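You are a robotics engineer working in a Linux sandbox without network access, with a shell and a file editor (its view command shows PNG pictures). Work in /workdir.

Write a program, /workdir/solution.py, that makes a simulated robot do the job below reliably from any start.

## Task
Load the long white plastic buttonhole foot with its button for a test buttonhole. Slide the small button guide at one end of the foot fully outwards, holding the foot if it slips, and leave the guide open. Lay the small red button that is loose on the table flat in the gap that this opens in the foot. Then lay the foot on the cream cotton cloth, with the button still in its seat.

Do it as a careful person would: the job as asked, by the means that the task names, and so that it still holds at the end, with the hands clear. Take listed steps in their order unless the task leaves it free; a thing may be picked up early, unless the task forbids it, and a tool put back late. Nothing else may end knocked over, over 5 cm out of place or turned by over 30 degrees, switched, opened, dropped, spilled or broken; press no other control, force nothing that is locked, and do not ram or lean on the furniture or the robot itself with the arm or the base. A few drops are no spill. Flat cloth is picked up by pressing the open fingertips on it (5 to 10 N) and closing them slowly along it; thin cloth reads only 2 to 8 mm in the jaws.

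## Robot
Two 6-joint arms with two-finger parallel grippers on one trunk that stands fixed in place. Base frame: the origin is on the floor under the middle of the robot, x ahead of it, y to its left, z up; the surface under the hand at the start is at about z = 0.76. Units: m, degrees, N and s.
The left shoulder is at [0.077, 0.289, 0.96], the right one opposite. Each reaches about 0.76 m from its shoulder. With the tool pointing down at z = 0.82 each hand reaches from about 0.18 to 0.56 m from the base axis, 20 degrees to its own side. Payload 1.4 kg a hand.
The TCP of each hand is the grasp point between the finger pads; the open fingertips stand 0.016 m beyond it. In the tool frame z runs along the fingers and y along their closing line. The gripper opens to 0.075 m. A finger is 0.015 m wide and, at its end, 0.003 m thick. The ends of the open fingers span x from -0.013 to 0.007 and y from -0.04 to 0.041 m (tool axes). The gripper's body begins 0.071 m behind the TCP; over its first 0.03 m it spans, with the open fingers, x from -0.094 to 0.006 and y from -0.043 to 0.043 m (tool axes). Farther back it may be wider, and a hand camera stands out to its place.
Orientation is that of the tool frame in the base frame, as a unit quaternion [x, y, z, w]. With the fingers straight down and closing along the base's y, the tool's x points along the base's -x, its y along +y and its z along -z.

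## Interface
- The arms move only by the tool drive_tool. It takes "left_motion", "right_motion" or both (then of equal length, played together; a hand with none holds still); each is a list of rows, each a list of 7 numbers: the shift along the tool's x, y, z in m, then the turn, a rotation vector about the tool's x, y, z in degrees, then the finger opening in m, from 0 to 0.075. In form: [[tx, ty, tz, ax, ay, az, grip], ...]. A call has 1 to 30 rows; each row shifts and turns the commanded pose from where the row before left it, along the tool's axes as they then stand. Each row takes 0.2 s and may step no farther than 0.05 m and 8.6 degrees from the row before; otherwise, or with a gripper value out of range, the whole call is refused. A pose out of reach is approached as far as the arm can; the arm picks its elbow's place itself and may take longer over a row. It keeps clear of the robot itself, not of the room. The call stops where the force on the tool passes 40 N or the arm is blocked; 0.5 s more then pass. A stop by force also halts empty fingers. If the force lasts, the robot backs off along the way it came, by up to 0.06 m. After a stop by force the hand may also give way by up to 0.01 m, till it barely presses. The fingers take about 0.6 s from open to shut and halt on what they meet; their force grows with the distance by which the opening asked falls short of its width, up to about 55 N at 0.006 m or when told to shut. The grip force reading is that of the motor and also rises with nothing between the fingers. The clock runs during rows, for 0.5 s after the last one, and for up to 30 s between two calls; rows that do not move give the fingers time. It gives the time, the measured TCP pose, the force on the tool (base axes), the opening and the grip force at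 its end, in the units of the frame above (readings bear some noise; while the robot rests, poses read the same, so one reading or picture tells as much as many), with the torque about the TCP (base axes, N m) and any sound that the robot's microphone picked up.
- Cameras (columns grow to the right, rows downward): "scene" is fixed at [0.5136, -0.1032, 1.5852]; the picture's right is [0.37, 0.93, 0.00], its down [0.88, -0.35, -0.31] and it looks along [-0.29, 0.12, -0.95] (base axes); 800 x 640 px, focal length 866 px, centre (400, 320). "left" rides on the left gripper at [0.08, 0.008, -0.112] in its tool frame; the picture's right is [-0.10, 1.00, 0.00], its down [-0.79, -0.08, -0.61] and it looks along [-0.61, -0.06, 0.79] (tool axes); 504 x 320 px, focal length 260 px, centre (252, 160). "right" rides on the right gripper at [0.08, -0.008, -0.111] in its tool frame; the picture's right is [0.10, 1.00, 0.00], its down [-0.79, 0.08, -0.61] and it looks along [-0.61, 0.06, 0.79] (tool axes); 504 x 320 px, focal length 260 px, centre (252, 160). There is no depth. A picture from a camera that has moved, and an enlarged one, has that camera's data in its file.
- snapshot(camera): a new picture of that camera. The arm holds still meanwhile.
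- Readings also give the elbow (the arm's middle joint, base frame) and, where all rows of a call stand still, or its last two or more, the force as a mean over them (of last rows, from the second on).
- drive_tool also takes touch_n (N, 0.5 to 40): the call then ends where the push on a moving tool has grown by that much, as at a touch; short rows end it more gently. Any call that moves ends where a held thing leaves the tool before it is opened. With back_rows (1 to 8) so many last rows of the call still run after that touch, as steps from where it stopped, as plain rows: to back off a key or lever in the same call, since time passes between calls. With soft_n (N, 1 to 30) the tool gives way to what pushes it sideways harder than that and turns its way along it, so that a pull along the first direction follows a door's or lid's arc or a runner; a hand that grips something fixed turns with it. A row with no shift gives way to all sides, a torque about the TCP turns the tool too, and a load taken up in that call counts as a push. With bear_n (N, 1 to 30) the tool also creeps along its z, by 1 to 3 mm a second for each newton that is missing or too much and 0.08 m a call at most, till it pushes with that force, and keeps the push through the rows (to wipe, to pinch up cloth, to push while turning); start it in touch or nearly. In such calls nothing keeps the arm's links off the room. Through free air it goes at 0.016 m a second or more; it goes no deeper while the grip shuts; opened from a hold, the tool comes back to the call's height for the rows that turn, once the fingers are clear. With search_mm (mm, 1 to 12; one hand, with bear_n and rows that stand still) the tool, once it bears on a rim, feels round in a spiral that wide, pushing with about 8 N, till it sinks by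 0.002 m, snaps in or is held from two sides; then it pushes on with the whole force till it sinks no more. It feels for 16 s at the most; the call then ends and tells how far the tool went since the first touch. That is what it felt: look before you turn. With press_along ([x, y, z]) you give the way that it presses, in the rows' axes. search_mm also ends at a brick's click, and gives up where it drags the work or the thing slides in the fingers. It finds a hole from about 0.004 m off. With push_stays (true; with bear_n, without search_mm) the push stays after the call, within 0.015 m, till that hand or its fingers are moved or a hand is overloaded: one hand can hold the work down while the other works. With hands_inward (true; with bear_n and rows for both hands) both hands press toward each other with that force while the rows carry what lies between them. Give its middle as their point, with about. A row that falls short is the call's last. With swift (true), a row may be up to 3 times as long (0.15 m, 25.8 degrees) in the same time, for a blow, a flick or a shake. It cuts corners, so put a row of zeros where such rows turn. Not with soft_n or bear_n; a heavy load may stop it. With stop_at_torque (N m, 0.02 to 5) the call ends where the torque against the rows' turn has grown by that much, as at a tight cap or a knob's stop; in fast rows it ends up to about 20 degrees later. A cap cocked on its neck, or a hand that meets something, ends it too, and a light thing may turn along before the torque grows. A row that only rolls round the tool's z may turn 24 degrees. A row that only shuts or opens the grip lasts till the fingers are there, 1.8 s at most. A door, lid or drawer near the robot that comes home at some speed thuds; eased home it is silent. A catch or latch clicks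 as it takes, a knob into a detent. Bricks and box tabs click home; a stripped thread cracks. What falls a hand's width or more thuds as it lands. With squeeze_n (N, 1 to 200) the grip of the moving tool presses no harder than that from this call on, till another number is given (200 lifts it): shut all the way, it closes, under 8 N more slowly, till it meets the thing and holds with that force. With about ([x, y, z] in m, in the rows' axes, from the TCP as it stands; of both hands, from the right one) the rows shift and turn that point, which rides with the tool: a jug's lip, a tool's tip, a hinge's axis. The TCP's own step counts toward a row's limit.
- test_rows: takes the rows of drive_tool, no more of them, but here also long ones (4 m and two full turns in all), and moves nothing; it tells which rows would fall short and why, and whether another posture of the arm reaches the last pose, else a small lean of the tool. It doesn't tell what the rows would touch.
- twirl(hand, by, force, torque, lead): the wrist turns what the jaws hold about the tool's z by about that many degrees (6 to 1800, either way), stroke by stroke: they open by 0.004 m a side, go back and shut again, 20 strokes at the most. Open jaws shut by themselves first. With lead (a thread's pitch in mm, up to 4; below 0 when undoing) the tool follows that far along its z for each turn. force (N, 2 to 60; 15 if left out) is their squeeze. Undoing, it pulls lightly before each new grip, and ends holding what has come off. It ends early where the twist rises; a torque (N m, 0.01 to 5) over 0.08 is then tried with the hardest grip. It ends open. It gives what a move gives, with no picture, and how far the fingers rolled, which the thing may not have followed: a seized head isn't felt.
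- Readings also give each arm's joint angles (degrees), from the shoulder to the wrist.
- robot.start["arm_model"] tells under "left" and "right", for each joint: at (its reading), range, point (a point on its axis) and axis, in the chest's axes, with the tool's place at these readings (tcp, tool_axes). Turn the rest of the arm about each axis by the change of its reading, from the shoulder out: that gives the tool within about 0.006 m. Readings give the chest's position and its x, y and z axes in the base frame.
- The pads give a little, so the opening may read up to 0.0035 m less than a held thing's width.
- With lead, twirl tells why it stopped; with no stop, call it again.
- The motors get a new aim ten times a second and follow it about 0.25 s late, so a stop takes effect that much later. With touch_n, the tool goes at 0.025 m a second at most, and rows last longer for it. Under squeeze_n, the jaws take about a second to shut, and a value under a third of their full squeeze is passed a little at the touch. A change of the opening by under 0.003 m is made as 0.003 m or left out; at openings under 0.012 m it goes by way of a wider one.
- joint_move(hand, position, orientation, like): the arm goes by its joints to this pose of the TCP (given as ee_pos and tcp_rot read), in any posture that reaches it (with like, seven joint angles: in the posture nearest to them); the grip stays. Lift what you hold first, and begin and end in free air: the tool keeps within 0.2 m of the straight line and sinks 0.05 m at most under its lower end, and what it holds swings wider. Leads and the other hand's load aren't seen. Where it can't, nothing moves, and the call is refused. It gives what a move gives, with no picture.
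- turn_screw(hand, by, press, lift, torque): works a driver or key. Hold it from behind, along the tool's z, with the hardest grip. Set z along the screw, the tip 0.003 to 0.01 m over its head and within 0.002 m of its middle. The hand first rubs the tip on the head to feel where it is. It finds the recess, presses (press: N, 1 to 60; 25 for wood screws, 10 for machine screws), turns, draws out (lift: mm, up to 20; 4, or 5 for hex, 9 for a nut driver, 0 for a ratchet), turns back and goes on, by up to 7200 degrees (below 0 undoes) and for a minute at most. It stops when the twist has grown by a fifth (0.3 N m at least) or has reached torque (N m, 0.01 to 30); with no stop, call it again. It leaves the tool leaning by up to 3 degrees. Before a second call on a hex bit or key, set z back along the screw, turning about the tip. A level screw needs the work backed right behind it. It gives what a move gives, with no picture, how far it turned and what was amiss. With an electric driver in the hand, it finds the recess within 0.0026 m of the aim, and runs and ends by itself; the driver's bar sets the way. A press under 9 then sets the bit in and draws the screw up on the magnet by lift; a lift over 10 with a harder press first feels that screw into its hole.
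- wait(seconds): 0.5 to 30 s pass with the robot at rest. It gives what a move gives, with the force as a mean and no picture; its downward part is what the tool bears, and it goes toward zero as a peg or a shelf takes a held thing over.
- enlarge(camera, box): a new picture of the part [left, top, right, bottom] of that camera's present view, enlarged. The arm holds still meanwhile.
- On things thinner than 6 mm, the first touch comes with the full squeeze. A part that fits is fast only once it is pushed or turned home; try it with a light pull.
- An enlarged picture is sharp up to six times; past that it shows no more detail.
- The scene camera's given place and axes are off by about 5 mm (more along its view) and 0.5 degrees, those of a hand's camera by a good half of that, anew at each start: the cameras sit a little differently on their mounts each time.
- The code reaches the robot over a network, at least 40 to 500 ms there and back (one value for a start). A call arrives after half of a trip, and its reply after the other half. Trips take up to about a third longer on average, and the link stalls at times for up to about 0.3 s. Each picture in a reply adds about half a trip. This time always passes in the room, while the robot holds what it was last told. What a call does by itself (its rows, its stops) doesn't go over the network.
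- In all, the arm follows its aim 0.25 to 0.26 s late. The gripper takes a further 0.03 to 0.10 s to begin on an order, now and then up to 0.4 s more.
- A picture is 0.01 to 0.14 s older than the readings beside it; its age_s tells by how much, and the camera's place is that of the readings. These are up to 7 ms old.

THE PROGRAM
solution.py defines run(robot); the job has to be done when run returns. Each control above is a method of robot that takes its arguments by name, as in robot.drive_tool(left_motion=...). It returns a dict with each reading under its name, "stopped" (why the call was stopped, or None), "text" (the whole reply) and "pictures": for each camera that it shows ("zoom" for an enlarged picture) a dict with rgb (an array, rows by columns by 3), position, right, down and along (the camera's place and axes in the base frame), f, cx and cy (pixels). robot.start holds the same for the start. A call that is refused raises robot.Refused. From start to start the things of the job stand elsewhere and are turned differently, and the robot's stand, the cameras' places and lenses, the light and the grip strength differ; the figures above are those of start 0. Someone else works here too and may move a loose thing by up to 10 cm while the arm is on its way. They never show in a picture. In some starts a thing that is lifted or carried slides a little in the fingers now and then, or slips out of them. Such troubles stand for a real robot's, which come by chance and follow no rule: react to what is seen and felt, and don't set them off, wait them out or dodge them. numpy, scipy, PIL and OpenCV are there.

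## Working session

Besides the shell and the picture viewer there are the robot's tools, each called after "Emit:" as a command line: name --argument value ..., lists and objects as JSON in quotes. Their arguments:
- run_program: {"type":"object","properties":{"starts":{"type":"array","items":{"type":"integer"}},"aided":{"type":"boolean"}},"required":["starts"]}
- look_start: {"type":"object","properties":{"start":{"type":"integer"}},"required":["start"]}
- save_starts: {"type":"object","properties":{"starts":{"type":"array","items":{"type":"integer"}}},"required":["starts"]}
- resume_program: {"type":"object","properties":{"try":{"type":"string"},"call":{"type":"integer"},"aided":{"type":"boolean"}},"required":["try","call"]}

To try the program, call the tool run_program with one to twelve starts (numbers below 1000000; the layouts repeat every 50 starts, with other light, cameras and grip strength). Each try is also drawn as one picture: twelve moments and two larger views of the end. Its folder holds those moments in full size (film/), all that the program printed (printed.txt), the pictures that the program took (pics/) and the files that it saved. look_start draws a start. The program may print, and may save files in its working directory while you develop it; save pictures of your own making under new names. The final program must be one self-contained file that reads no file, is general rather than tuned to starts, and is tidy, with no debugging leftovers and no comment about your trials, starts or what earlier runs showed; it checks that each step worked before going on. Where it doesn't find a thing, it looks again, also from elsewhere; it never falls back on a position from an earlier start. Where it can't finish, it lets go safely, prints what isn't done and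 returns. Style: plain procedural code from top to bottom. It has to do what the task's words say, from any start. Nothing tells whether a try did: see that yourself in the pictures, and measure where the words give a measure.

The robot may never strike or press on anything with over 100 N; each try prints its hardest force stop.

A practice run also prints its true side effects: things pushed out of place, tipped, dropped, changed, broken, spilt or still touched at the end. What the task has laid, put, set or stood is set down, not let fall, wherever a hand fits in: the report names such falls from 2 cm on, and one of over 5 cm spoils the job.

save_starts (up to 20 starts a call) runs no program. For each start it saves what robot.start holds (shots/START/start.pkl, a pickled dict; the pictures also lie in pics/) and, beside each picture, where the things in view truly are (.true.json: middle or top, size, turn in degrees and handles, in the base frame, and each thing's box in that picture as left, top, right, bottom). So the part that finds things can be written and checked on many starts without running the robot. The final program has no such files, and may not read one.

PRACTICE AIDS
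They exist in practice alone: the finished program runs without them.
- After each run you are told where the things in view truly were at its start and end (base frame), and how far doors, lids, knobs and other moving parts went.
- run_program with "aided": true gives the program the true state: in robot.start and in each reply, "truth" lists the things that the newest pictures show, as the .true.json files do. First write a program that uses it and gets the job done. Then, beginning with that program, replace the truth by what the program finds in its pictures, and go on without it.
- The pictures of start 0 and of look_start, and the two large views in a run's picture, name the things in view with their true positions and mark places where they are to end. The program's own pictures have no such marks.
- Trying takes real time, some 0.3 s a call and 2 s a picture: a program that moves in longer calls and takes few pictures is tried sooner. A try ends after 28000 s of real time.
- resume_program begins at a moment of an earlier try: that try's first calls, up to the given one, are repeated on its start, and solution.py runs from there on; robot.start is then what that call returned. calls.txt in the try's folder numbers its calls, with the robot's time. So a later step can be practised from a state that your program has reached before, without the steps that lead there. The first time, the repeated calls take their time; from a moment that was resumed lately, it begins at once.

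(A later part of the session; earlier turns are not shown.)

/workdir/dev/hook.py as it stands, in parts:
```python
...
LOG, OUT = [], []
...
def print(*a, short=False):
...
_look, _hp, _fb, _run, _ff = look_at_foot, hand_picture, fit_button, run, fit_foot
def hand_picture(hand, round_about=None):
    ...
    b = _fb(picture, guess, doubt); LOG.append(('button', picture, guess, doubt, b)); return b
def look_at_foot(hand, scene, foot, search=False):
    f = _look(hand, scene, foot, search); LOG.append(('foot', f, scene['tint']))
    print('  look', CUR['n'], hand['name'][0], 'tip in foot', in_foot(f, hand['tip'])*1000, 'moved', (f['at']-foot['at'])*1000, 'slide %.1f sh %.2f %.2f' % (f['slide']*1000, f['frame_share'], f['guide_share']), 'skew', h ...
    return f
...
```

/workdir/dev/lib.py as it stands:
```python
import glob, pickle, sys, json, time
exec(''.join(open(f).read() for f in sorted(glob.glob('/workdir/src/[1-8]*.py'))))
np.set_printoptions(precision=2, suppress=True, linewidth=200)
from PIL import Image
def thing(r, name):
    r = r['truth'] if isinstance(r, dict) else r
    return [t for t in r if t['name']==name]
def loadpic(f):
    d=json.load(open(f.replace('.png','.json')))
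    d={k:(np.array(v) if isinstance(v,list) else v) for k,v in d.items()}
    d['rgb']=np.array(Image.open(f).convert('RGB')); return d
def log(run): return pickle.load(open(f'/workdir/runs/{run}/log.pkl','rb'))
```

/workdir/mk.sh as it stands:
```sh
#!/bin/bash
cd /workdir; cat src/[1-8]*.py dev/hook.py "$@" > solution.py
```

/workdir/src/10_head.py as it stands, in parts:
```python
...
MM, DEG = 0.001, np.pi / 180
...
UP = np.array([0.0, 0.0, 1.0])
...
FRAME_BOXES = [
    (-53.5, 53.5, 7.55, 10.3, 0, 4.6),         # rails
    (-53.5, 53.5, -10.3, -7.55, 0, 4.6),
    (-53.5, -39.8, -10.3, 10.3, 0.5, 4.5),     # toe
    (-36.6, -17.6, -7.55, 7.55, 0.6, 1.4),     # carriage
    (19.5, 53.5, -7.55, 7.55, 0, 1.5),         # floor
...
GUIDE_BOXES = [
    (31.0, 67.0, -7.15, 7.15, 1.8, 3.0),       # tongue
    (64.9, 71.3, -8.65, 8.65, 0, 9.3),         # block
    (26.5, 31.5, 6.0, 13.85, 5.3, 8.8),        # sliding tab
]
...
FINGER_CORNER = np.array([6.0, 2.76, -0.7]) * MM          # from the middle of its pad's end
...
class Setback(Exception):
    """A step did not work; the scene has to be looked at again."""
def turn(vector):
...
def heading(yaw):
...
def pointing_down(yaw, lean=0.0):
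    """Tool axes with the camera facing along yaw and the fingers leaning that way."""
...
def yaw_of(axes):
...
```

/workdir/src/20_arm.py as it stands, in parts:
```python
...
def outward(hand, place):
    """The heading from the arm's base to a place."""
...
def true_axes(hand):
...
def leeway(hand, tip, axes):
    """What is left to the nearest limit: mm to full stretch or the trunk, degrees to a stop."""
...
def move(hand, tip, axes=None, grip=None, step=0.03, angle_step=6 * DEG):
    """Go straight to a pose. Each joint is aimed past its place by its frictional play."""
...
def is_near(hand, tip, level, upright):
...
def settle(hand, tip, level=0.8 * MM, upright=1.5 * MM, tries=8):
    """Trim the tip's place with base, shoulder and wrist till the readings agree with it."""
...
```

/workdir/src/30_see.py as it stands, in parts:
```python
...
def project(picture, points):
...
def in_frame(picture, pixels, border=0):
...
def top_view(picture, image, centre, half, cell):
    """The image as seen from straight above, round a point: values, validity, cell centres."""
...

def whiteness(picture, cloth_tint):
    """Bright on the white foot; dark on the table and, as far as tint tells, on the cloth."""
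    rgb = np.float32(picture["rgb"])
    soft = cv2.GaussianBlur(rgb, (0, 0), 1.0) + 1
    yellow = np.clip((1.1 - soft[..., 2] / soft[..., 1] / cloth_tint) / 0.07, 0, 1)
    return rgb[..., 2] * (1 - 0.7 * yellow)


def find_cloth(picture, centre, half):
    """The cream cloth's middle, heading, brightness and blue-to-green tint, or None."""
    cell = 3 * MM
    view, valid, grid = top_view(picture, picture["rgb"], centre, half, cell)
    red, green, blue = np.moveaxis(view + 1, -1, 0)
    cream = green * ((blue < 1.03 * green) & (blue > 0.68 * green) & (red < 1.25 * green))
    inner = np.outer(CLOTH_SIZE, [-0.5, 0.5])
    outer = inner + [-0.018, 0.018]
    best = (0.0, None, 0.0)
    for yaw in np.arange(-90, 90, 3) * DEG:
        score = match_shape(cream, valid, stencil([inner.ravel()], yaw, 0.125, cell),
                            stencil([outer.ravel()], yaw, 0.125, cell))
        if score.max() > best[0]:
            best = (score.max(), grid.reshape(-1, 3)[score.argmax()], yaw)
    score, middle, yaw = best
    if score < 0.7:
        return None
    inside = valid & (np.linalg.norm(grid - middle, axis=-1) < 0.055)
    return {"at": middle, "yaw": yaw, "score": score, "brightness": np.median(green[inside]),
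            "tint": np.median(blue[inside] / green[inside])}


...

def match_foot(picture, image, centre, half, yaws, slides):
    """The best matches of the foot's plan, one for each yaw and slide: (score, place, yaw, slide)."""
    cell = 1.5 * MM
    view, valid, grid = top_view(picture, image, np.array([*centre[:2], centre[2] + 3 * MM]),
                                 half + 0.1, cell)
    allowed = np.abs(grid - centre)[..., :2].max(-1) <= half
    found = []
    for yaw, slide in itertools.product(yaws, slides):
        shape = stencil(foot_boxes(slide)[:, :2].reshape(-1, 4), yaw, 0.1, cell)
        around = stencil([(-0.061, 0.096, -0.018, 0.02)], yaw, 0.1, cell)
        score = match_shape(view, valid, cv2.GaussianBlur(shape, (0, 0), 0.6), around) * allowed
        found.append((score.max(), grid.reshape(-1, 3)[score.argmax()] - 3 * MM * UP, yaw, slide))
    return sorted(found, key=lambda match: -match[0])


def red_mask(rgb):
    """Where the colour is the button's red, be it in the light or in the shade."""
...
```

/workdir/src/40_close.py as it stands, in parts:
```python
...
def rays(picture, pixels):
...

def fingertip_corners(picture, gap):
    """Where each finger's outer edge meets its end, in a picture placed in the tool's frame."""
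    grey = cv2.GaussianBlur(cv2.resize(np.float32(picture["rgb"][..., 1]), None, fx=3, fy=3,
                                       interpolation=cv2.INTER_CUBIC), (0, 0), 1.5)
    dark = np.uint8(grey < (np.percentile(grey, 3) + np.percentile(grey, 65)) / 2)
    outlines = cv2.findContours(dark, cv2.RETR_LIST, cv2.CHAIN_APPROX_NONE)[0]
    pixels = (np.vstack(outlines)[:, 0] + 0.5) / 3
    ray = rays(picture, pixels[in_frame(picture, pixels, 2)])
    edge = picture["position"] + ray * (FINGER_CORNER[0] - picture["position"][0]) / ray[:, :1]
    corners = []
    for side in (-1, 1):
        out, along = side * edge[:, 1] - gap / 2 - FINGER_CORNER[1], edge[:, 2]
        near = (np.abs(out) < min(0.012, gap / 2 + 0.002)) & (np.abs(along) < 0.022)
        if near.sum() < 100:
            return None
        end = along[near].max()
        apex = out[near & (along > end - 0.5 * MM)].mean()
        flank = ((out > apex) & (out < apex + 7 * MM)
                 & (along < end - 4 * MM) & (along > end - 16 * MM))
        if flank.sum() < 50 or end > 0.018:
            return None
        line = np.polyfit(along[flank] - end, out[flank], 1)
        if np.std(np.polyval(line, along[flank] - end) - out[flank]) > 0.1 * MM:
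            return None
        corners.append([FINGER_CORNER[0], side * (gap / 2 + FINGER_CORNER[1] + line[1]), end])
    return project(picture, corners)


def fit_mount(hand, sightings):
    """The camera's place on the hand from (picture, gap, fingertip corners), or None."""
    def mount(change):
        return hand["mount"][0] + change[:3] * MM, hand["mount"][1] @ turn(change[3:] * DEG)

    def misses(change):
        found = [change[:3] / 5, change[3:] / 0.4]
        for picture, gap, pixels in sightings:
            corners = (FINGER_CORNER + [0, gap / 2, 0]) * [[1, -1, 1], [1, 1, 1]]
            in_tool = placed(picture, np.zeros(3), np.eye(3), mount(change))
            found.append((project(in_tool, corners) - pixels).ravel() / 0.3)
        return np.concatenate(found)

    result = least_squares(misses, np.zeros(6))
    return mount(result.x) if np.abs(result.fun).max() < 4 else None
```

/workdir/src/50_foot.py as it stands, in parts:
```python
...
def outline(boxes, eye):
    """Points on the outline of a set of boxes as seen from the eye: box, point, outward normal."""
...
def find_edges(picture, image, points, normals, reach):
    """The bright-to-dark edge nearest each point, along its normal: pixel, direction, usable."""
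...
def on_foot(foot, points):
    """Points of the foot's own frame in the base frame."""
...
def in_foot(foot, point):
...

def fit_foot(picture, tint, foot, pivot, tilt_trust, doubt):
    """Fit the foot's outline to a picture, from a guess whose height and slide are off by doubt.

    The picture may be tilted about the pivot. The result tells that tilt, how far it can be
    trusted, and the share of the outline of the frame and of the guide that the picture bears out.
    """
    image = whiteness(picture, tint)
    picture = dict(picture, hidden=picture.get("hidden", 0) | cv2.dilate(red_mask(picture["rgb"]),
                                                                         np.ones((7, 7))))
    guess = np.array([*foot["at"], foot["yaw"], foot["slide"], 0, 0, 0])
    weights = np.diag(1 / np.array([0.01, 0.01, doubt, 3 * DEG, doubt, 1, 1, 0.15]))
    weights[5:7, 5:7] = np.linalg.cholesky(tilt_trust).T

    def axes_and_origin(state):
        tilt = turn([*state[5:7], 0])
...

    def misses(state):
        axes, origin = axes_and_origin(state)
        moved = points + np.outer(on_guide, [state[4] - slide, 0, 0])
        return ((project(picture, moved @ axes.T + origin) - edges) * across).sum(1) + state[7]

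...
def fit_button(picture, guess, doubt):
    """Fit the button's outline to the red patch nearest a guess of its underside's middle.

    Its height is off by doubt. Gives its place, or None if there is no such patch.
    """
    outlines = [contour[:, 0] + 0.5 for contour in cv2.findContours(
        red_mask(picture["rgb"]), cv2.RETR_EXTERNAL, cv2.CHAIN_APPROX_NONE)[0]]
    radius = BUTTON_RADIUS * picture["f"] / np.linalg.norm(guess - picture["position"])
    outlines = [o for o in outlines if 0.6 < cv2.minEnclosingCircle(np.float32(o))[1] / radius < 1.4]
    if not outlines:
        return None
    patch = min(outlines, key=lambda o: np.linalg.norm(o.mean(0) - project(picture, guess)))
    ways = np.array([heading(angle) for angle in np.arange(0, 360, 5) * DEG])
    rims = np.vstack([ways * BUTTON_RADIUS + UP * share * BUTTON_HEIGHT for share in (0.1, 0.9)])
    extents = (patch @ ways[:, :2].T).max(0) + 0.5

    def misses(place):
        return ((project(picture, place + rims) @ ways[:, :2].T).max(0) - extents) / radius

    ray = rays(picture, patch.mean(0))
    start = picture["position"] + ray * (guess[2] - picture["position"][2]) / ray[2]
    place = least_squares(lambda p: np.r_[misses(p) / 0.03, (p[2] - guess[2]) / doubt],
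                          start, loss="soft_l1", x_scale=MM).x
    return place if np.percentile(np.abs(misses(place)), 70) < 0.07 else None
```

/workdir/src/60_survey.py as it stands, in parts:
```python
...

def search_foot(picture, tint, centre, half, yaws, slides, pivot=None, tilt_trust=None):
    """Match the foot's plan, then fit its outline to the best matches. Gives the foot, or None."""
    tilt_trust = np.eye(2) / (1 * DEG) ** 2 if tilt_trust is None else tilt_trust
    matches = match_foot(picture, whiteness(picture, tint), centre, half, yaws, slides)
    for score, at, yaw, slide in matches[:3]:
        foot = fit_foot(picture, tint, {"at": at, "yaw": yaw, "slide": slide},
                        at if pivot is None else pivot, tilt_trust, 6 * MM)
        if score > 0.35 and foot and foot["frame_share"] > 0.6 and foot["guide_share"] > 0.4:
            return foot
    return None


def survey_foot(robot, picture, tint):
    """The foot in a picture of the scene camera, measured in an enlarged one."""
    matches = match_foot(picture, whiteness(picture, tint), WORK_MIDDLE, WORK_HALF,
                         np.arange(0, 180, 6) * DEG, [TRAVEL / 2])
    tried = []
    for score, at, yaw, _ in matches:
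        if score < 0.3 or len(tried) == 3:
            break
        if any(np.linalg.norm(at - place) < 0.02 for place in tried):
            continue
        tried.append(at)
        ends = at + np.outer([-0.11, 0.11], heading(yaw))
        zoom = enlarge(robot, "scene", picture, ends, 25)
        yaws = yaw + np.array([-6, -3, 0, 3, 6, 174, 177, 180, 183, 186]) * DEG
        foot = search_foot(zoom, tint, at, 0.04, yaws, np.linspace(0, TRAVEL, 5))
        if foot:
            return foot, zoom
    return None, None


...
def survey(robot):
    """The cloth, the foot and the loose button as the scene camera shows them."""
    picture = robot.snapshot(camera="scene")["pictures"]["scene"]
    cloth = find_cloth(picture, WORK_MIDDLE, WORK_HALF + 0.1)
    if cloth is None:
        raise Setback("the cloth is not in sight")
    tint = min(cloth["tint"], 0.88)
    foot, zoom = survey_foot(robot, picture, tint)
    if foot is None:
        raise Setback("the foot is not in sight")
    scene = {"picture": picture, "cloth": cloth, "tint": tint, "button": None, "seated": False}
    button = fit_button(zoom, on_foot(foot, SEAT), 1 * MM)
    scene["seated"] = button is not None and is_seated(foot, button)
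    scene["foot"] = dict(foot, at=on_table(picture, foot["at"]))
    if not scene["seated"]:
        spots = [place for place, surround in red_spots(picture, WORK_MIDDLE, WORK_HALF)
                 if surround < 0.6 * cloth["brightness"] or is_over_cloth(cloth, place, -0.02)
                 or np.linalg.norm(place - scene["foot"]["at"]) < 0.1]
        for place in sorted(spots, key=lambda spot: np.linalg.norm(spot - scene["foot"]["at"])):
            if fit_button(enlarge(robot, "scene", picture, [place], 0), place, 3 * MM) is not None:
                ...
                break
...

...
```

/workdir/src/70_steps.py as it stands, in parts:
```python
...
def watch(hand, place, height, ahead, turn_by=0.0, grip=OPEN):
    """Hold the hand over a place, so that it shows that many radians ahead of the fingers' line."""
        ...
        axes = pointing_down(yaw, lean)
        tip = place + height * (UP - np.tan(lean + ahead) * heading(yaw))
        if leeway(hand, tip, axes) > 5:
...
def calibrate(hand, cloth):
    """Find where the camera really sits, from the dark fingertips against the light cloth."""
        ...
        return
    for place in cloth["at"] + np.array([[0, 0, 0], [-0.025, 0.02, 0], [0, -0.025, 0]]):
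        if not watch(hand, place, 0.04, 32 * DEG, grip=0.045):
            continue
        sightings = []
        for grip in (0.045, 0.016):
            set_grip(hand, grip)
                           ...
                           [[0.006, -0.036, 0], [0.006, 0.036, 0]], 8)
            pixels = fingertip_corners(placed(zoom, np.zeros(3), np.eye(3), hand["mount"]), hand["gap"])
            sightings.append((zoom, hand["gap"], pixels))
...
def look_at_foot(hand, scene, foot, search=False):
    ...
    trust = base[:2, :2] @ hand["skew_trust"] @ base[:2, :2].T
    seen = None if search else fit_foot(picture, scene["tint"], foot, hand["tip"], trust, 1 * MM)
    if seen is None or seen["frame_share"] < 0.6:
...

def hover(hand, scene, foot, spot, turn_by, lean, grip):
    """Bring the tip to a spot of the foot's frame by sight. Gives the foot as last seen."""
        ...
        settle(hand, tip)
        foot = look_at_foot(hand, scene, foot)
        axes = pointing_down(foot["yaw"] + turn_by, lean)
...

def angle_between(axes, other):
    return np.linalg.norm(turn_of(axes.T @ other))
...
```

```bash
cd /workdir; python - <<'E'
import re
def sub(f,*pairs):
    s=open(f).read()
    for a,b in pairs:
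        assert a in s,(f,a)
        s=s.replace(a,b)
    open(f,'w').write(s)
def cut(f,a,b,new=''):
    s=open(f).read(); i=s.index(a); j=s.index(b,i) if b else len(s); open(f,'w').write(s[:i]+new+s[j:])
f='src/30_see.py'
cut(f,'def whiteness','def find_cloth')
sub(f,('''    """The cream cloth's middle, heading, brightness and blue-to-green tint, or None."""''','''    """The cream cloth's middle, heading and brightness, or None."""'''),
 ('''"brightness": np.median(green[inside]),
            "tint": np.median(blue[inside] / green[inside])}''','''"brightness": np.median(green[inside])}'''),
 ('def match_foot(picture, image, centre','def match_foot(picture, centre'),
 ('''    view, valid, grid = top_view(picture, image, np.array([*centre[:2], centre[2] + 3 * MM]),
                                 half + 0.1, cell)
''','''    view, valid, grid = top_view(picture, picture["rgb"][..., 2], centre + 3 * MM * UP,
                                 half + 0.1, cell)
    disc = cv2.getStructuringElement(cv2.MORPH_ELLIPSE, (23, 23))
    ground = cv2.morphologyEx(np.float32(np.where(valid, view, 255)), cv2.MORPH_OPEN, disc)
    view = np.clip((view - ground) * 200 / np.maximum(270 - ground, 60), 0, None)
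'''))
f='src/50_foot.py'
sub(f,('def fit_foot(picture, tint, foot','def fit_foot(picture, foot'),('whiteness(picture, tint)','np.float32(picture["rgb"][..., 2])'),
 ('''    def misses(place):
        return ((project(picture, place + rims) @ ways[:, :2].T).max(0) - extents) / radius
''','''    def misses(state):
        model = (project(picture, state[:3] + rims) @ ways[:, :2].T).max(0)
        return (model - extents) / radius + state[3]
'''),
 ('''    place = least_squares(lambda p: np.r_[misses(p) / 0.03, (p[2] - guess[2]) / doubt],
                          start, loss="soft_l1", x_scale=MM).x
    return place if np.percentile(np.abs(misses(place)), 70) < 0.07 else None''',
 '''    state = least_squares(lambda s: np.r_[misses(s) / 0.03, (s[2] - guess[2]) / doubt, s[3] / 0.03],
                          np.r_[start, 0], loss="soft_l1", x_scale=[MM, MM, MM, 0.03]).x
    return state[:3] if np.percentile(np.abs(misses(state)), 70) + abs(state[3]) / 3 < 0.1 else None'''))
f='src/60_survey.py'
sub(f,('def search_foot(picture, tint, centre','def search_foot(picture, centre'),('match_foot(picture, whiteness(picture, tint), ','match_foot(picture, '),
 ('fit_foot(picture, tint, ','fit_foot(picture, '),('def survey_foot(robot, picture, tint)','def survey_foot(robot, picture)'),('search_foot(zoom, tint, ','search_foot(zoom, '),
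 ('''    tint = min(cloth["tint"], 0.88)
''',''),('survey_foot(robot, picture, tint)','survey_foot(robot, picture)'),('"tint": tint, ',''))
f='src/40_close.py'
cut(f,'def fingertip_corners','def fit_mount','''def fingertip_corner(picture, outline_pixels, gap, side):
    """Where a finger's outer edge meets its end, if that is on this outline; in the tool's frame."""
    ray = rays(picture, outline_pixels[in_frame(picture, outline_pixels, 2)])
    edge = picture["position"] + ray * (FINGER_CORNER[0] - picture["position"][0]) / ray[:, :1]
    out, along = side * edge[:, 1] - gap / 2 - FINGER_CORNER[1], edge[:, 2]
    near = (np.abs(out) < min(0.011, gap / 2 + 0.002)) & (np.abs(along) < 0.022)
    if near.sum() < 100:
        return None
    end = along[near].max()
    apex = out[near & (along > end - 0.5 * MM)].mean()
    flank = (out > apex) & (out < apex + 6 * MM) & (along < end - 4 * MM) & (along > end - 14 * MM)
    if flank.sum() < 50 or end > 0.018:
        return None
    line = np.polyfit(along[flank] - end, out[flank], 1)
    if np.std(np.polyval(line, along[flank] - end) - out[flank]) > 0.1 * MM:
        return None
    return [FINGER_CORNER[0], side * (gap / 2 + FINGER_CORNER[1] + line[1]), end]


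def fingertip_pixels(picture, gap):
    """Both fingertips' corners in a picture that is placed in the tool's frame, or None."""
    grey = cv2.GaussianBlur(cv2.resize(np.float32(picture["rgb"][..., 1]), None, fx=3, fy=3,
                                       interpolation=cv2.INTER_CUBIC), (0, 0), 1.5)
    dark = np.uint8(grey < (np.percentile(grey, 3) + np.percentile(grey, 65)) / 2)
    outlines = [(contour[:, 0] + 0.5) / 3
                for contour in cv2.findContours(dark, cv2.RETR_EXTERNAL, cv2.CHAIN_APPROX_NONE)[0]]
    corners = [corner for side in (-1, 1) for pixels in outlines
               if (corner := fingertip_corner(picture, pixels, gap, side))]
    return project(picture, corners) if len(corners) == 2 else None


''')
f='src/70_steps.py'
sub(f,('fingertip_corners','fingertip_pixels'),('[[0, 0, 0], [-0.025, 0.02, 0], [0, -0.025, 0]]','[[0, 0, 0], [-0.025, 0.02, 0], [-0.025, -0.02, 0], [0.02, 0, 0]]'),
 ('0.04, 32 * DEG, grip=0.045','0.035, 32 * DEG, grip=0.038'),('(0.045, 0.016)','(0.038, 0.016)'),
 ('''        tip = place + height * (UP - np.tan(lean + ahead) * heading(yaw))''','''        tip = place + height * (UP - np.tan(lean + ahead) * heading(yaw))'''),
 ('if not watch(hand, place, 0.035','if not watch(hand, place - 0.012 * heading(outward(hand, place)), 0.035'))
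cut(f,'def look_at_foot','def angle_between','''def look_at_foot(hand, foot, from_above=False):
    """The foot as this hand's camera shows it now.

    Seen whole from above, its lying level also tells the skew of the hand's readings.
    """
    picture, base = hand_picture(hand), turn(UP * hand["joints"][0])
    trust = base[:2, :2] @ hand["skew_trust"] @ base[:2, :2].T
    seen = None if from_above else fit_foot(picture, foot, hand["tip"], 4 * trust, 1 * MM)
    if seen is None or seen["frame_share"] < 0.65:
        seen = search_foot(picture, foot["at"], 0.035, foot["yaw"] + np.arange(-15, 16, 3) * DEG,
                           [foot["slide"]], hand["tip"], trust)
    if seen is None:
        raise Setback("the foot is no longer where it was")
    if from_above:
        hand["skew"] = hand["skew"] - base.T @ seen["tilt"]
        hand["skew_trust"] = base[:2, :2].T @ seen["tilt_trust"] @ base[:2, :2]
    return seen


def find_foot(hand, scene):
    """Look at the foot from two sides; this also tells how the hand's readings are shifted."""
    calibrate(hand, scene["cloth"])
    foot = dict(scene["foot"], at=scene["foot"]["at"] + hand["shift"])
    looks = 0
    for turn_by in np.array([-40, 40, 0]) * DEG:
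        if looks < 2 and watch(hand, on_foot(foot, [0.012, 0, 0]), 0.06, -10 * DEG, turn_by):
            foot, looks = look_at_foot(hand, foot, from_above=True), looks + 1
    if not looks:
        raise Setback(f"the {hand['name']} hand cannot get over the foot")
    shift = foot["at"] - scene["foot"]["at"]
    hand["shift"] = shift if np.linalg.norm(shift) < 0.03 else np.r_[hand["shift"][:2], shift[2]]
    return foot


def hover(hand, foot, spot, turn_by, lean, grip):
    """Bring the tip to a spot of the foot's frame by sight. Gives the foot as last seen."""
    for _ in range(5):
        tip, axes = on_foot(foot, spot), pointing_down(foot["yaw"] + turn_by, lean)
        if leeway(hand, tip, axes) < -3:
            raise Setback("the foot lies out of this hand's reach")
        if not is_near(hand, tip, 4 * MM, 4 * MM) or angle_between(axes, true_axes(hand)) > 2 * DEG:
            move(hand, tip, axes, grip, step=0.012)
        settle(hand, tip)
        foot = look_at_foot(hand, foot)
        axes = pointing_down(foot["yaw"] + turn_by, lean)
        if (is_near(hand, on_foot(foot, spot), 1.3 * MM, 2.5 * MM)
                and angle_between(axes, true_axes(hand)) < 3 * DEG):
            return foot
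    raise Setback("the hand does not come to rest over the foot")


''')
s=open(f).read().replace('look_at_foot(hand, scene, foot)','look_at_foot(hand, foot)').replace('hover(hand, scene, foot','hover(hand, foot'); open(f,'w').write(s)
sub('dev/hook.py',('def look_at_foot(hand, scene, foot, search=False):','def look_at_foot(hand, foot, from_above=False):'),("_look(hand, scene, foot, search); LOG.append(('foot', f, scene['tint']))","_look(hand, foot, from_above); LOG.append(('foot', f, from_above))"))
E
cat > dev/bundle.py <<'E'
exec(open('dev/lib.py').read())
V=[]
for r in sys.argv[1:]:
    L=log(r); seen=set()
    for a,b in zip(L,L[1:]):
        if a[0]=='pic' and b[0]=='foot':
            f=b[1]; key=tuple(np.round(in_foot(f,a[1]['tip'])/0.015))+(round(yaw_of(a[1]['read_axes'])/0.3),round(f['slide']/0.016))
            if key in seen: continue
            seen.add(key); V.append((a[2],f,a[1]['tip']))
print(len(V))
B0=np.array(FRAME_BOXES+GUIDE_BOXES,float); B=B0.copy(); nf=len(FRAME_BOXES)
X=np.array([np.r_[f['at']*1000,f['yaw']/DEG,f['tilt'][:2]/DEG,0] for _,f,_ in V])
def bx(B,sl):
    B=B.copy(); B[nf:,:2]+=sl; return B.reshape(-1,3,2)*MM
def pose(x,piv):
    t=turn([x[4]*DEG,x[5]*DEG,0]); return t@turn(UP*x[3]*DEG),piv+t@(x[:3]*MM-piv)
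for it in range(8):
    H=np.zeros((B.size,B.size)); g=np.zeros(B.size); per=[]; rs=[]
    for k,(p,f,piv) in enumerate(V):
        sl=16*round(f['slide']/0.016); b=bx(B,sl); A,o=pose(X[k],piv)
        p=dict(p,hidden=p['hidden']|cv2.dilate(red_mask(p['rgb']),np.ones((7,7))))
        bi,P,N=outline(b,A.T@(p['position']-o)); F=(P-b[bi,:,0])/(b[bi,:,1]-b[bi,:,0])
        U,n,vis,sh=find_edges(p,np.float32(p['rgb'][...,2]),P@A.T+o,N@A.T,1*MM)
        def res(B,x):
            b=bx(B,sl); A,o=pose(x,piv); return ((project(p,(b[bi,:,0]+F*(b[bi,:,1]-b[bi,:,0]))@A.T+o)-U)*n).sum(1)+x[6]
        r=res(B,X[k]); w=vis*sh/np.sqrt(1+(r/0.35)**2); rs.append(r[vis&sh])
        Jx=np.array([(res(B,X[k]+e*1e-3)-r)/1e-3 for e in np.eye(7)]).T*w[:,None]
        Jb=np.array([(res(B+e.reshape(B.shape)*1e-3,X[k])-r)/1e-3 for e in np.eye(B.size)]).T*w[:,None]
        r=r*w; Hx=Jx.T@Jx+np.diag([0,0,0,0,.5,.5,10])+1e-6*np.eye(7); gx=Jx.T@r+np.r_[0,0,0,0,.5*X[k,4:6],10*X[k,6]]; W=Jb.T@Jx; Hi=np.linalg.inv(Hx)
        H+=Jb.T@Jb-W@Hi@W.T; g+=Jb.T@r-W@Hi@gx; per.append((Hi,gx,W))
    pw=np.full(B.shape,8.0); pw[:3,0]=1e5; pw[:2,1]=1e5; pw[:2,4]=1e5
    H+=np.diag(pw.ravel()); g+=(pw*(B-B0)).ravel()
    e=np.zeros(B.shape); e[0,3]=1; e[1,2]=1; e=e.ravel(); H+=1e5*np.outer(e,e); g+=1e5*e*(e@B.ravel())
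    d=-np.linalg.solve(H,g); B+=d.reshape(B.shape)
    for k,(Hi,gx,W) in enumerate(per): X[k]-=Hi@(gx+W.T@d)
    rs=np.concatenate(rs); print(it,np.median(abs(rs)).round(3),(abs(rs)<0.6).mean().round(3))
print(B); print('bias',X[:,6].mean(),X[:,6].std(),'tilt rms',X[:,4:6].std(0))
E
python dev/bundle.py 013_start0 013_start7 013_start13 014_start4
```

```text
31
0 0.251 0.85
1 0.148 0.92
2 0.133 0.926
3 0.128 0.925
4 0.127 0.926
5 0.126 0.925
6 0.127 0.926
7 0.125 0.926
[[-53.5   53.5    7.56  10.39  -0.     4.67]
 [-53.5   53.5  -10.39  -7.58   0.     4.74]
 [-53.5  -39.67 -10.29  10.27   0.79   4.51]
 [-36.57 -17.56  -7.61   7.41   0.69   1.6 ]
 [ 19.43  53.46  -7.54   7.55   0.03   1.11]
 [ 51.    54.92  -7.78   7.8    2.97   8.21]
 [  4.55   8.75  10.42  13.95   0.6    8.76]
 [ 31.08  67.11  -7.21   7.3    1.64   2.85]
 [ 64.78  71.55  -8.69   8.84  -0.06   8.91]
 [ 26.6   31.49   6.    14.01   5.07   8.6 ]]
bias 0.10336737975428652 0.1835929374201075 tilt rms [0.82 0.76]
```

```bash
cd /workdir; ls; ls src dev; cat mk.sh; cat src/10_head.py src/20_arm.py
```

```text
dev
mk.sh
mont.py
pics
runs
shots
solution.py
src
start0
tl.py
dev:
base.py
bundle.py
e1.py
e2.py
e3.py
e4.py
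e5.py
e6.py
e7.py
fit.py
hook.py
kin.py
lib.py
mounts.pkl
t.py
u.py
views.pkl

src:
10_head.py
20_arm.py
30_see.py
40_close.py
50_foot.py
60_survey.py
70_steps.py
80_run.py
#!/bin/bash
cd /workdir; cat src/[1-8]*.py dev/hook.py "$@" > solution.py
"""Load a buttonhole foot with its button and lay it on the cloth.

The shut fingertips go into the gap between the foot's fixed jaw and its button guide and
open there: one finger holds the foot, the other slides the guide out. Then the button is
pinched by its rim and set into the gap, and the foot is carried level to the cloth.
Lengths are in metres, angles in radians, unless a name or a comment says otherwise.
"""
import itertools

import cv2
import numpy as np
from scipy.ndimage import gaussian_filter1d, map_coordinates
from scipy.optimize import least_squares
from scipy.spatial.transform import Rotation

MM, DEG = 0.001, np.pi / 180
TABLE = 0.76
UP = np.array([0.0, 0.0, 1.0])
SIDE = {"left": 1, "right": -1}

# The foot in its own frame: origin under the frame's middle, x toward the guide, z up.
# Each box is (x from, to, y from, to, z from, to) in mm.
FRAME_BOXES = [
    (-53.5, 53.5, 7.55, 10.3, 0, 4.6),         # rails
    (-53.5, 53.5, -10.3, -7.55, 0, 4.6),
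    (-53.5, -39.8, -10.3, 10.3, 0.5, 4.5),     # toe
    (-36.6, -17.6, -7.55, 7.55, 0.6, 1.4),     # carriage
    (19.5, 53.5, -7.55, 7.55, 0, 1.5),         # floor
    (51.0, 54.8, -8.0, 8.0, 3, 8.0),           # fixed jaw
    (4.5, 9.0, 10.3, 13.75, 0.75, 9.0),        # fixed tab
]
GUIDE_BOXES = [
    (31.0, 67.0, -7.15, 7.15, 1.8, 3.0),       # tongue
    (64.9, 71.3, -8.65, 8.65, 0, 9.3),         # block
    (26.5, 31.5, 6.0, 13.85, 5.3, 8.8),        # sliding tab
]
JAW_X, SHUT_GAP, TRAVEL = 53.5 * MM, 12 * MM, 16 * MM
SEAT = np.array([66.5, 0, 3]) * MM
BUTTON_RADIUS, BUTTON_HEIGHT = 7.5 * MM, 3 * MM
CLOTH_SIZE = np.array([0.147, 0.128])
HOLDS = (-12 * MM, 26 * MM)                    # where the rails are free of tabs, the guide open
FOOT_ENDS = np.array([[-53.5, 0, 0], [87.3, 0, 0]]) * MM
WORK_MIDDLE, WORK_HALF = np.array([0.43, 0.03, TABLE]), 0.27
ROUNDS = 8

# The arm. Its pose is taken at the middle of the fingers' flat ends, the "tip".
TIP = np.array([0, 0, 0.016])
WRIST = np.array([-0.044, 0, -0.1823])         # the wrist's centre from the tip, tool axes
UPPER_ARM, FOREARM, WRIST_LINK, ELBOW_OFFSET = 0.264, 0.2522, 0.074, 13.76 * DEG
JOINT_PLAY = np.array([0.2, 0.6, 0.2, 0.2, 0.35, 0.35]) * DEG
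JOINT_STIFFNESS = np.array([80, 80, 80, 40, 10, 10])      # N m a radian
FINGER_CORNER = np.array([6.0, 2.76, -0.7]) * MM          # from the middle of its pad's end
FINGER_HULLS = [
    [(6.5, -1, 0.5), (6.5, 3.5, 0.5), (-6, -1, 0.5), (-6, 3.5, 0.5),
     (7.5, -1, -34), (7.5, 11, -34), (-36, -1, -34)],
    [(7.5, -1, -34), (7.5, 11, -34), (-36, -1, -34), (8, -1, -80), (8, 33, -76), (-65, -1, -68)],
]
OPEN, CARRY_HEIGHT = 0.075, 15 * MM


class Setback(Exception):
    """A step did not work; the scene has to be looked at again."""


def turn(vector):
    return Rotation.from_rotvec(vector).as_matrix()


def turn_of(matrix):
    return Rotation.from_matrix(matrix).as_rotvec()


def heading(yaw):
    return np.array([np.cos(yaw), np.sin(yaw), 0.0])


def wrap(angle):
    return (angle + np.pi) % (2 * np.pi) - np.pi


def pointing_down(yaw, lean=0.0):
    """Tool axes with the camera facing along yaw and the fingers leaning that way."""
    return turn(UP * yaw) @ turn([0, np.pi - lean, 0])


def yaw_of(axes):
    return np.arctan2(-axes[0, 1], axes[1, 1])


# ---------------------------------------------------------------- moving an arm

def joints_for(name, tip, axes):
    """Base, shoulder, elbow, wrist pitch, wrist swing and roll angles for a pose."""
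    wrist = tip + axes @ WRIST - [0.06, 0.3 * SIDE[name], 0.96]
    base = np.arctan2(wrist[1], wrist[0])
    out, along = heading(base), axes[:, 2]
    pitch = np.arctan2(-along[2], along @ out)
    far = wrist @ out - 0.02 - WRIST_LINK * np.cos(pitch)
    high = wrist[2] + WRIST_LINK * np.sin(pitch)
    bend = np.arccos(np.clip((far ** 2 + high ** 2 - UPPER_ARM ** 2 - FOREARM ** 2)
                             / (2 * UPPER_ARM * FOREARM), -1, 1))
    shoulder = np.arctan2(far, high) - np.arctan2(FOREARM * np.sin(bend),
                                                  UPPER_ARM + FOREARM * np.cos(bend))
    elbow = bend + ELBOW_OFFSET
    unrolled = -np.sin(pitch) * out - np.cos(pitch) * UP
    return np.array([base, shoulder, elbow, pitch + np.pi / 2 - shoulder - elbow,
                     np.arcsin(along @ np.cross(UP, out)),
                     np.arctan2(np.cross(unrolled, axes[:, 0]) @ along, unrolled @ axes[:, 0])])


def pose_for(name, joints):
    base, shoulder, elbow, wrist_pitch, swing, roll = joints
    out = heading(base)
    forearm, pitch = shoulder + elbow - ELBOW_OFFSET, shoulder + elbow + wrist_pitch - np.pi / 2
    link = np.cos(pitch) * out - np.sin(pitch) * UP
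    wrist = ([0.06, 0.3 * SIDE[name], 0.96] + 0.02 * out + WRIST_LINK * link
             + UPPER_ARM * (np.sin(shoulder) * out + np.cos(shoulder) * UP)
             + FOREARM * (np.sin(forearm) * out + np.cos(forearm) * UP))
    along = np.cos(swing) * link + np.sin(swing) * np.cross(UP, out)
    across = turn(along * roll) @ (-np.sin(pitch) * out - np.cos(pitch) * UP)
    axes = np.column_stack([across, np.cross(along, across), along])
    return wrist - axes @ WRIST, axes


def outward(hand, place):
    """The heading from the arm's base to a place."""
    return np.arctan2(place[1] - 0.3 * SIDE[hand["name"]], place[0] - 0.06)


def take_reading(hand, reply):
    name = hand["name"]
    axes = Rotation.from_quat(reply[name + "_tcp_rot"]).as_matrix()
    hand["tip"], hand["read_axes"] = reply[name + "_ee_pos"] + axes @ TIP, axes
    hand["joints"] = joints_for(name, hand["tip"], axes)
    hand["gap"], hand["posture"] = reply[name + "_finger_gap"], reply[name + "_joint angles"]


def new_hand(robot, name):
    """All that is known of an arm. Skew, shift and mount are errors that are learnt by sight."""
    hand = {"robot": robot, "name": name, "grip": OPEN, "load": None, "astray": False,
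            "skew": np.zeros(3), "skew_trust": np.eye(2) / (4 * DEG) ** 2,
            "shift": np.zeros(3), "calibrated": False}
    take_reading(hand, robot.start)
    hand["aim"] = hand["joints"]
    hand["lens"], axes = robot.snapshot(camera=name)["pictures"][name], hand["read_axes"]
    hand["mount"] = (axes.T @ (hand["lens"]["position"] - hand["tip"]),
                     axes.T @ camera_axes(hand["lens"]))
    return hand


def skew_turn(hand, tip, axes):
    """The turn from the tool axes as read to the true ones; it is fixed in the arm's plane."""
    return turn(turn(UP * outward(hand, tip + axes @ WRIST)) @ hand["skew"])


def true_axes(hand):
    return skew_turn(hand, hand["tip"], hand["read_axes"]) @ hand["read_axes"]


def joints_to_reach(hand, tip, axes):
    return joints_for(hand["name"], tip, skew_turn(hand, tip, axes).T @ axes)


def leeway(hand, tip, axes):
    """What is left to the nearest limit: mm to full stretch or the trunk, degrees to a stop."""
    axes = skew_turn(hand, tip, axes).T @ axes
    _, _, elbow, pitch, swing, roll = joints_for(hand["name"], tip, axes)
    slack = (UPPER_ARM + FOREARM) * (1 - np.cos((elbow - ELBOW_OFFSET) / 2)) - 5 * MM
    return min(slack / MM, ((tip + axes @ WRIST)[0] - 0.25) / MM,
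               3 * (86 - abs(pitch) / DEG), 60 - abs(swing) / DEG, 2 * (114 - abs(roll) / DEG))


def drive(hand, aims, grip=None, **options):
    """Play a list of joint aims as rows of tool steps."""
    name = hand["name"]
    hand["grip"] = hand["grip"] if grip is None else float(grip)
    for first in range(0, len(aims), 30):
        rows = []
        for aim in aims[first:first + 30]:
            (tip0, axes0), (tip1, axes1) = pose_for(name, hand["aim"]), pose_for(name, aim)
            shift = axes0.T @ (tip1 - axes1 @ TIP - tip0) + TIP
            rows.append([*shift.tolist(), *(turn_of(axes0.T @ axes1) / DEG).tolist(), hand["grip"]])
            hand["aim"] = aim
        reply = hand["robot"].drive_tool(**{name + "_motion": rows}, **options)
        take_reading(hand, reply)
        if (reply["stopped"] or "out of reach" in reply["text"]
                or np.abs(hand["joints"] - hand["aim"]).max() > 8 * DEG):
            hand["aim"], hand["astray"] = hand["joints"], True
            raise Setback(f"the {name} arm stopped short: {reply['stopped'] or 'out of reach'}")


def straight_path(hand, tip, axes, step, angle_step):
    """Joint angles along a straight line, turning about the vertical the way the wrist allows."""
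    tip0, axes0 = hand["tip"], true_axes(hand)
    start, end = joints_to_reach(hand, tip0, axes0), joints_to_reach(hand, tip, axes)
    by_joints = (end[0] - end[5]) - (start[0] - start[5])
    swing = by_joints + wrap(yaw_of(axes) - yaw_of(axes0) - by_joints)
    tilt = turn_of(axes0.T @ turn(-UP * swing) @ axes)
    count = int(max(2, np.linalg.norm(tip - tip0) / step + 1,
                    (abs(swing) + np.linalg.norm(tilt)) / angle_step + 1))
    return [joints_to_reach(hand, tip0 + (tip - tip0) * t,
                            turn(UP * swing * t) @ axes0 @ turn(tilt * t))
            for t in np.linspace(0, 1, count + 1)]


def move(hand, tip, axes=None, grip=None, step=0.03, angle_step=6 * DEG):
    """Go straight to a pose. Each joint is aimed past its place by its frictional play."""
    axes = true_axes(hand) if axes is None else axes
    path = straight_path(hand, np.asarray(tip, float), axes, step, angle_step)
    lead, aims = hand["aim"] - path[0], []
    for before, after in zip(path, path[1:]):
        share = np.clip(np.abs(after - before) / (0.1 * DEG), 0, 1)
        wanted = lead + share * (np.sign(after - before) * JOINT_PLAY - lead)
        wanted = wanted.clip(-1.4 * JOINT_PLAY, 1.4 * JOINT_PLAY)
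        lead = lead + np.clip(wanted - lead, -0.8 * DEG, 0.8 * DEG)
        aims.append(after + lead)
    drive(hand, aims, grip)


def tip_jacobian(hand):
    return np.column_stack([(pose_for(hand["name"], hand["joints"] + 1e-4 * unit)[0] - hand["tip"])
                            / 1e-4 for unit in np.eye(6)])


def is_near(hand, tip, level, upright):
    miss = tip - hand["tip"]
    return np.hypot(*miss[:2]) < level and abs(miss[2]) < upright


def settle(hand, tip, level=0.8 * MM, upright=1.5 * MM, tries=8):
    """Trim the tip's place with base, shoulder and wrist till the readings agree with it."""
    used = [0, 1, 3]
    for _ in range(tries):
        if is_near(hand, tip, level, upright):
            return
        jacobian, aim = tip_jacobian(hand), hand["aim"].copy()
        for j, need in zip(used, np.linalg.solve(jacobian[:, used], tip - hand["tip"])):
            if abs(need) * np.linalg.norm(jacobian[:, j]) > (0.7 * upright if j == 1 else 0.3 * MM):
                way = np.sign(need)
                lead = np.clip(way * (aim[j] - hand["joints"][j]), 0.8 * JOINT_PLAY[j], 1.2 * DEG)
                aim[j] = hand["joints"][j] + 0.8 * need + way * lead
        drive(hand, [(hand["aim"] + aim) / 2, aim])


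def press_down(hand, newtons):
    """Load the joints so that the tip presses straight down, beyond their friction."""
    torques = tip_jacobian(hand).T @ (-newtons * UP)
    aim = hand["aim"].copy()
    aim[1:4] = hand["joints"][1:4] + torques[1:4] / JOINT_STIFFNESS[1:4]
    aim[1:3] += np.sign(torques[1:3]) * JOINT_PLAY[1:3]
    drive(hand, [hand["aim"] + (aim - hand["aim"]) * t for t in (0.3, 0.6, 1, 1)])


def relax(hand):
    """Take the load off the joints; friction keeps them where they are."""
    drive(hand, [(hand["aim"] + hand["joints"]) / 2, hand["joints"]])


def set_grip(hand, grip, squeeze=200):
    drive(hand, [hand["aim"]] * 4, grip, squeeze_n=squeeze)


def rise(hand, height, step=0.03):
    """Go straight up to a height over the table."""
    level = TABLE + hand["shift"][2] + height
    if hand["tip"][2] < level - 3 * MM:
        move(hand, [*hand["tip"][:2], level], step=step)


def park(hand):
    """Rise, then draw back to the arm's own side, out of the scene camera's view."""
    side = SIDE[hand["name"]]
    tip, axes = np.array([0.27, 0.38 * side, TABLE + 0.17]), pointing_down(side * 20 * DEG)
    if not is_near(hand, tip, 0.03, 0.03):
        rise(hand, 0.05)
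        move(hand, tip, axes, OPEN)
    if hand["astray"]:
        take_reading(hand, hand["robot"].joint_move(
            hand=hand["name"], position=(tip - axes @ TIP).tolist(),
            orientation=Rotation.from_matrix(axes).as_quat().tolist(), like=list(hand["posture"])))
        hand["aim"], hand["astray"] = joints_for(hand["name"], tip, axes), False
```

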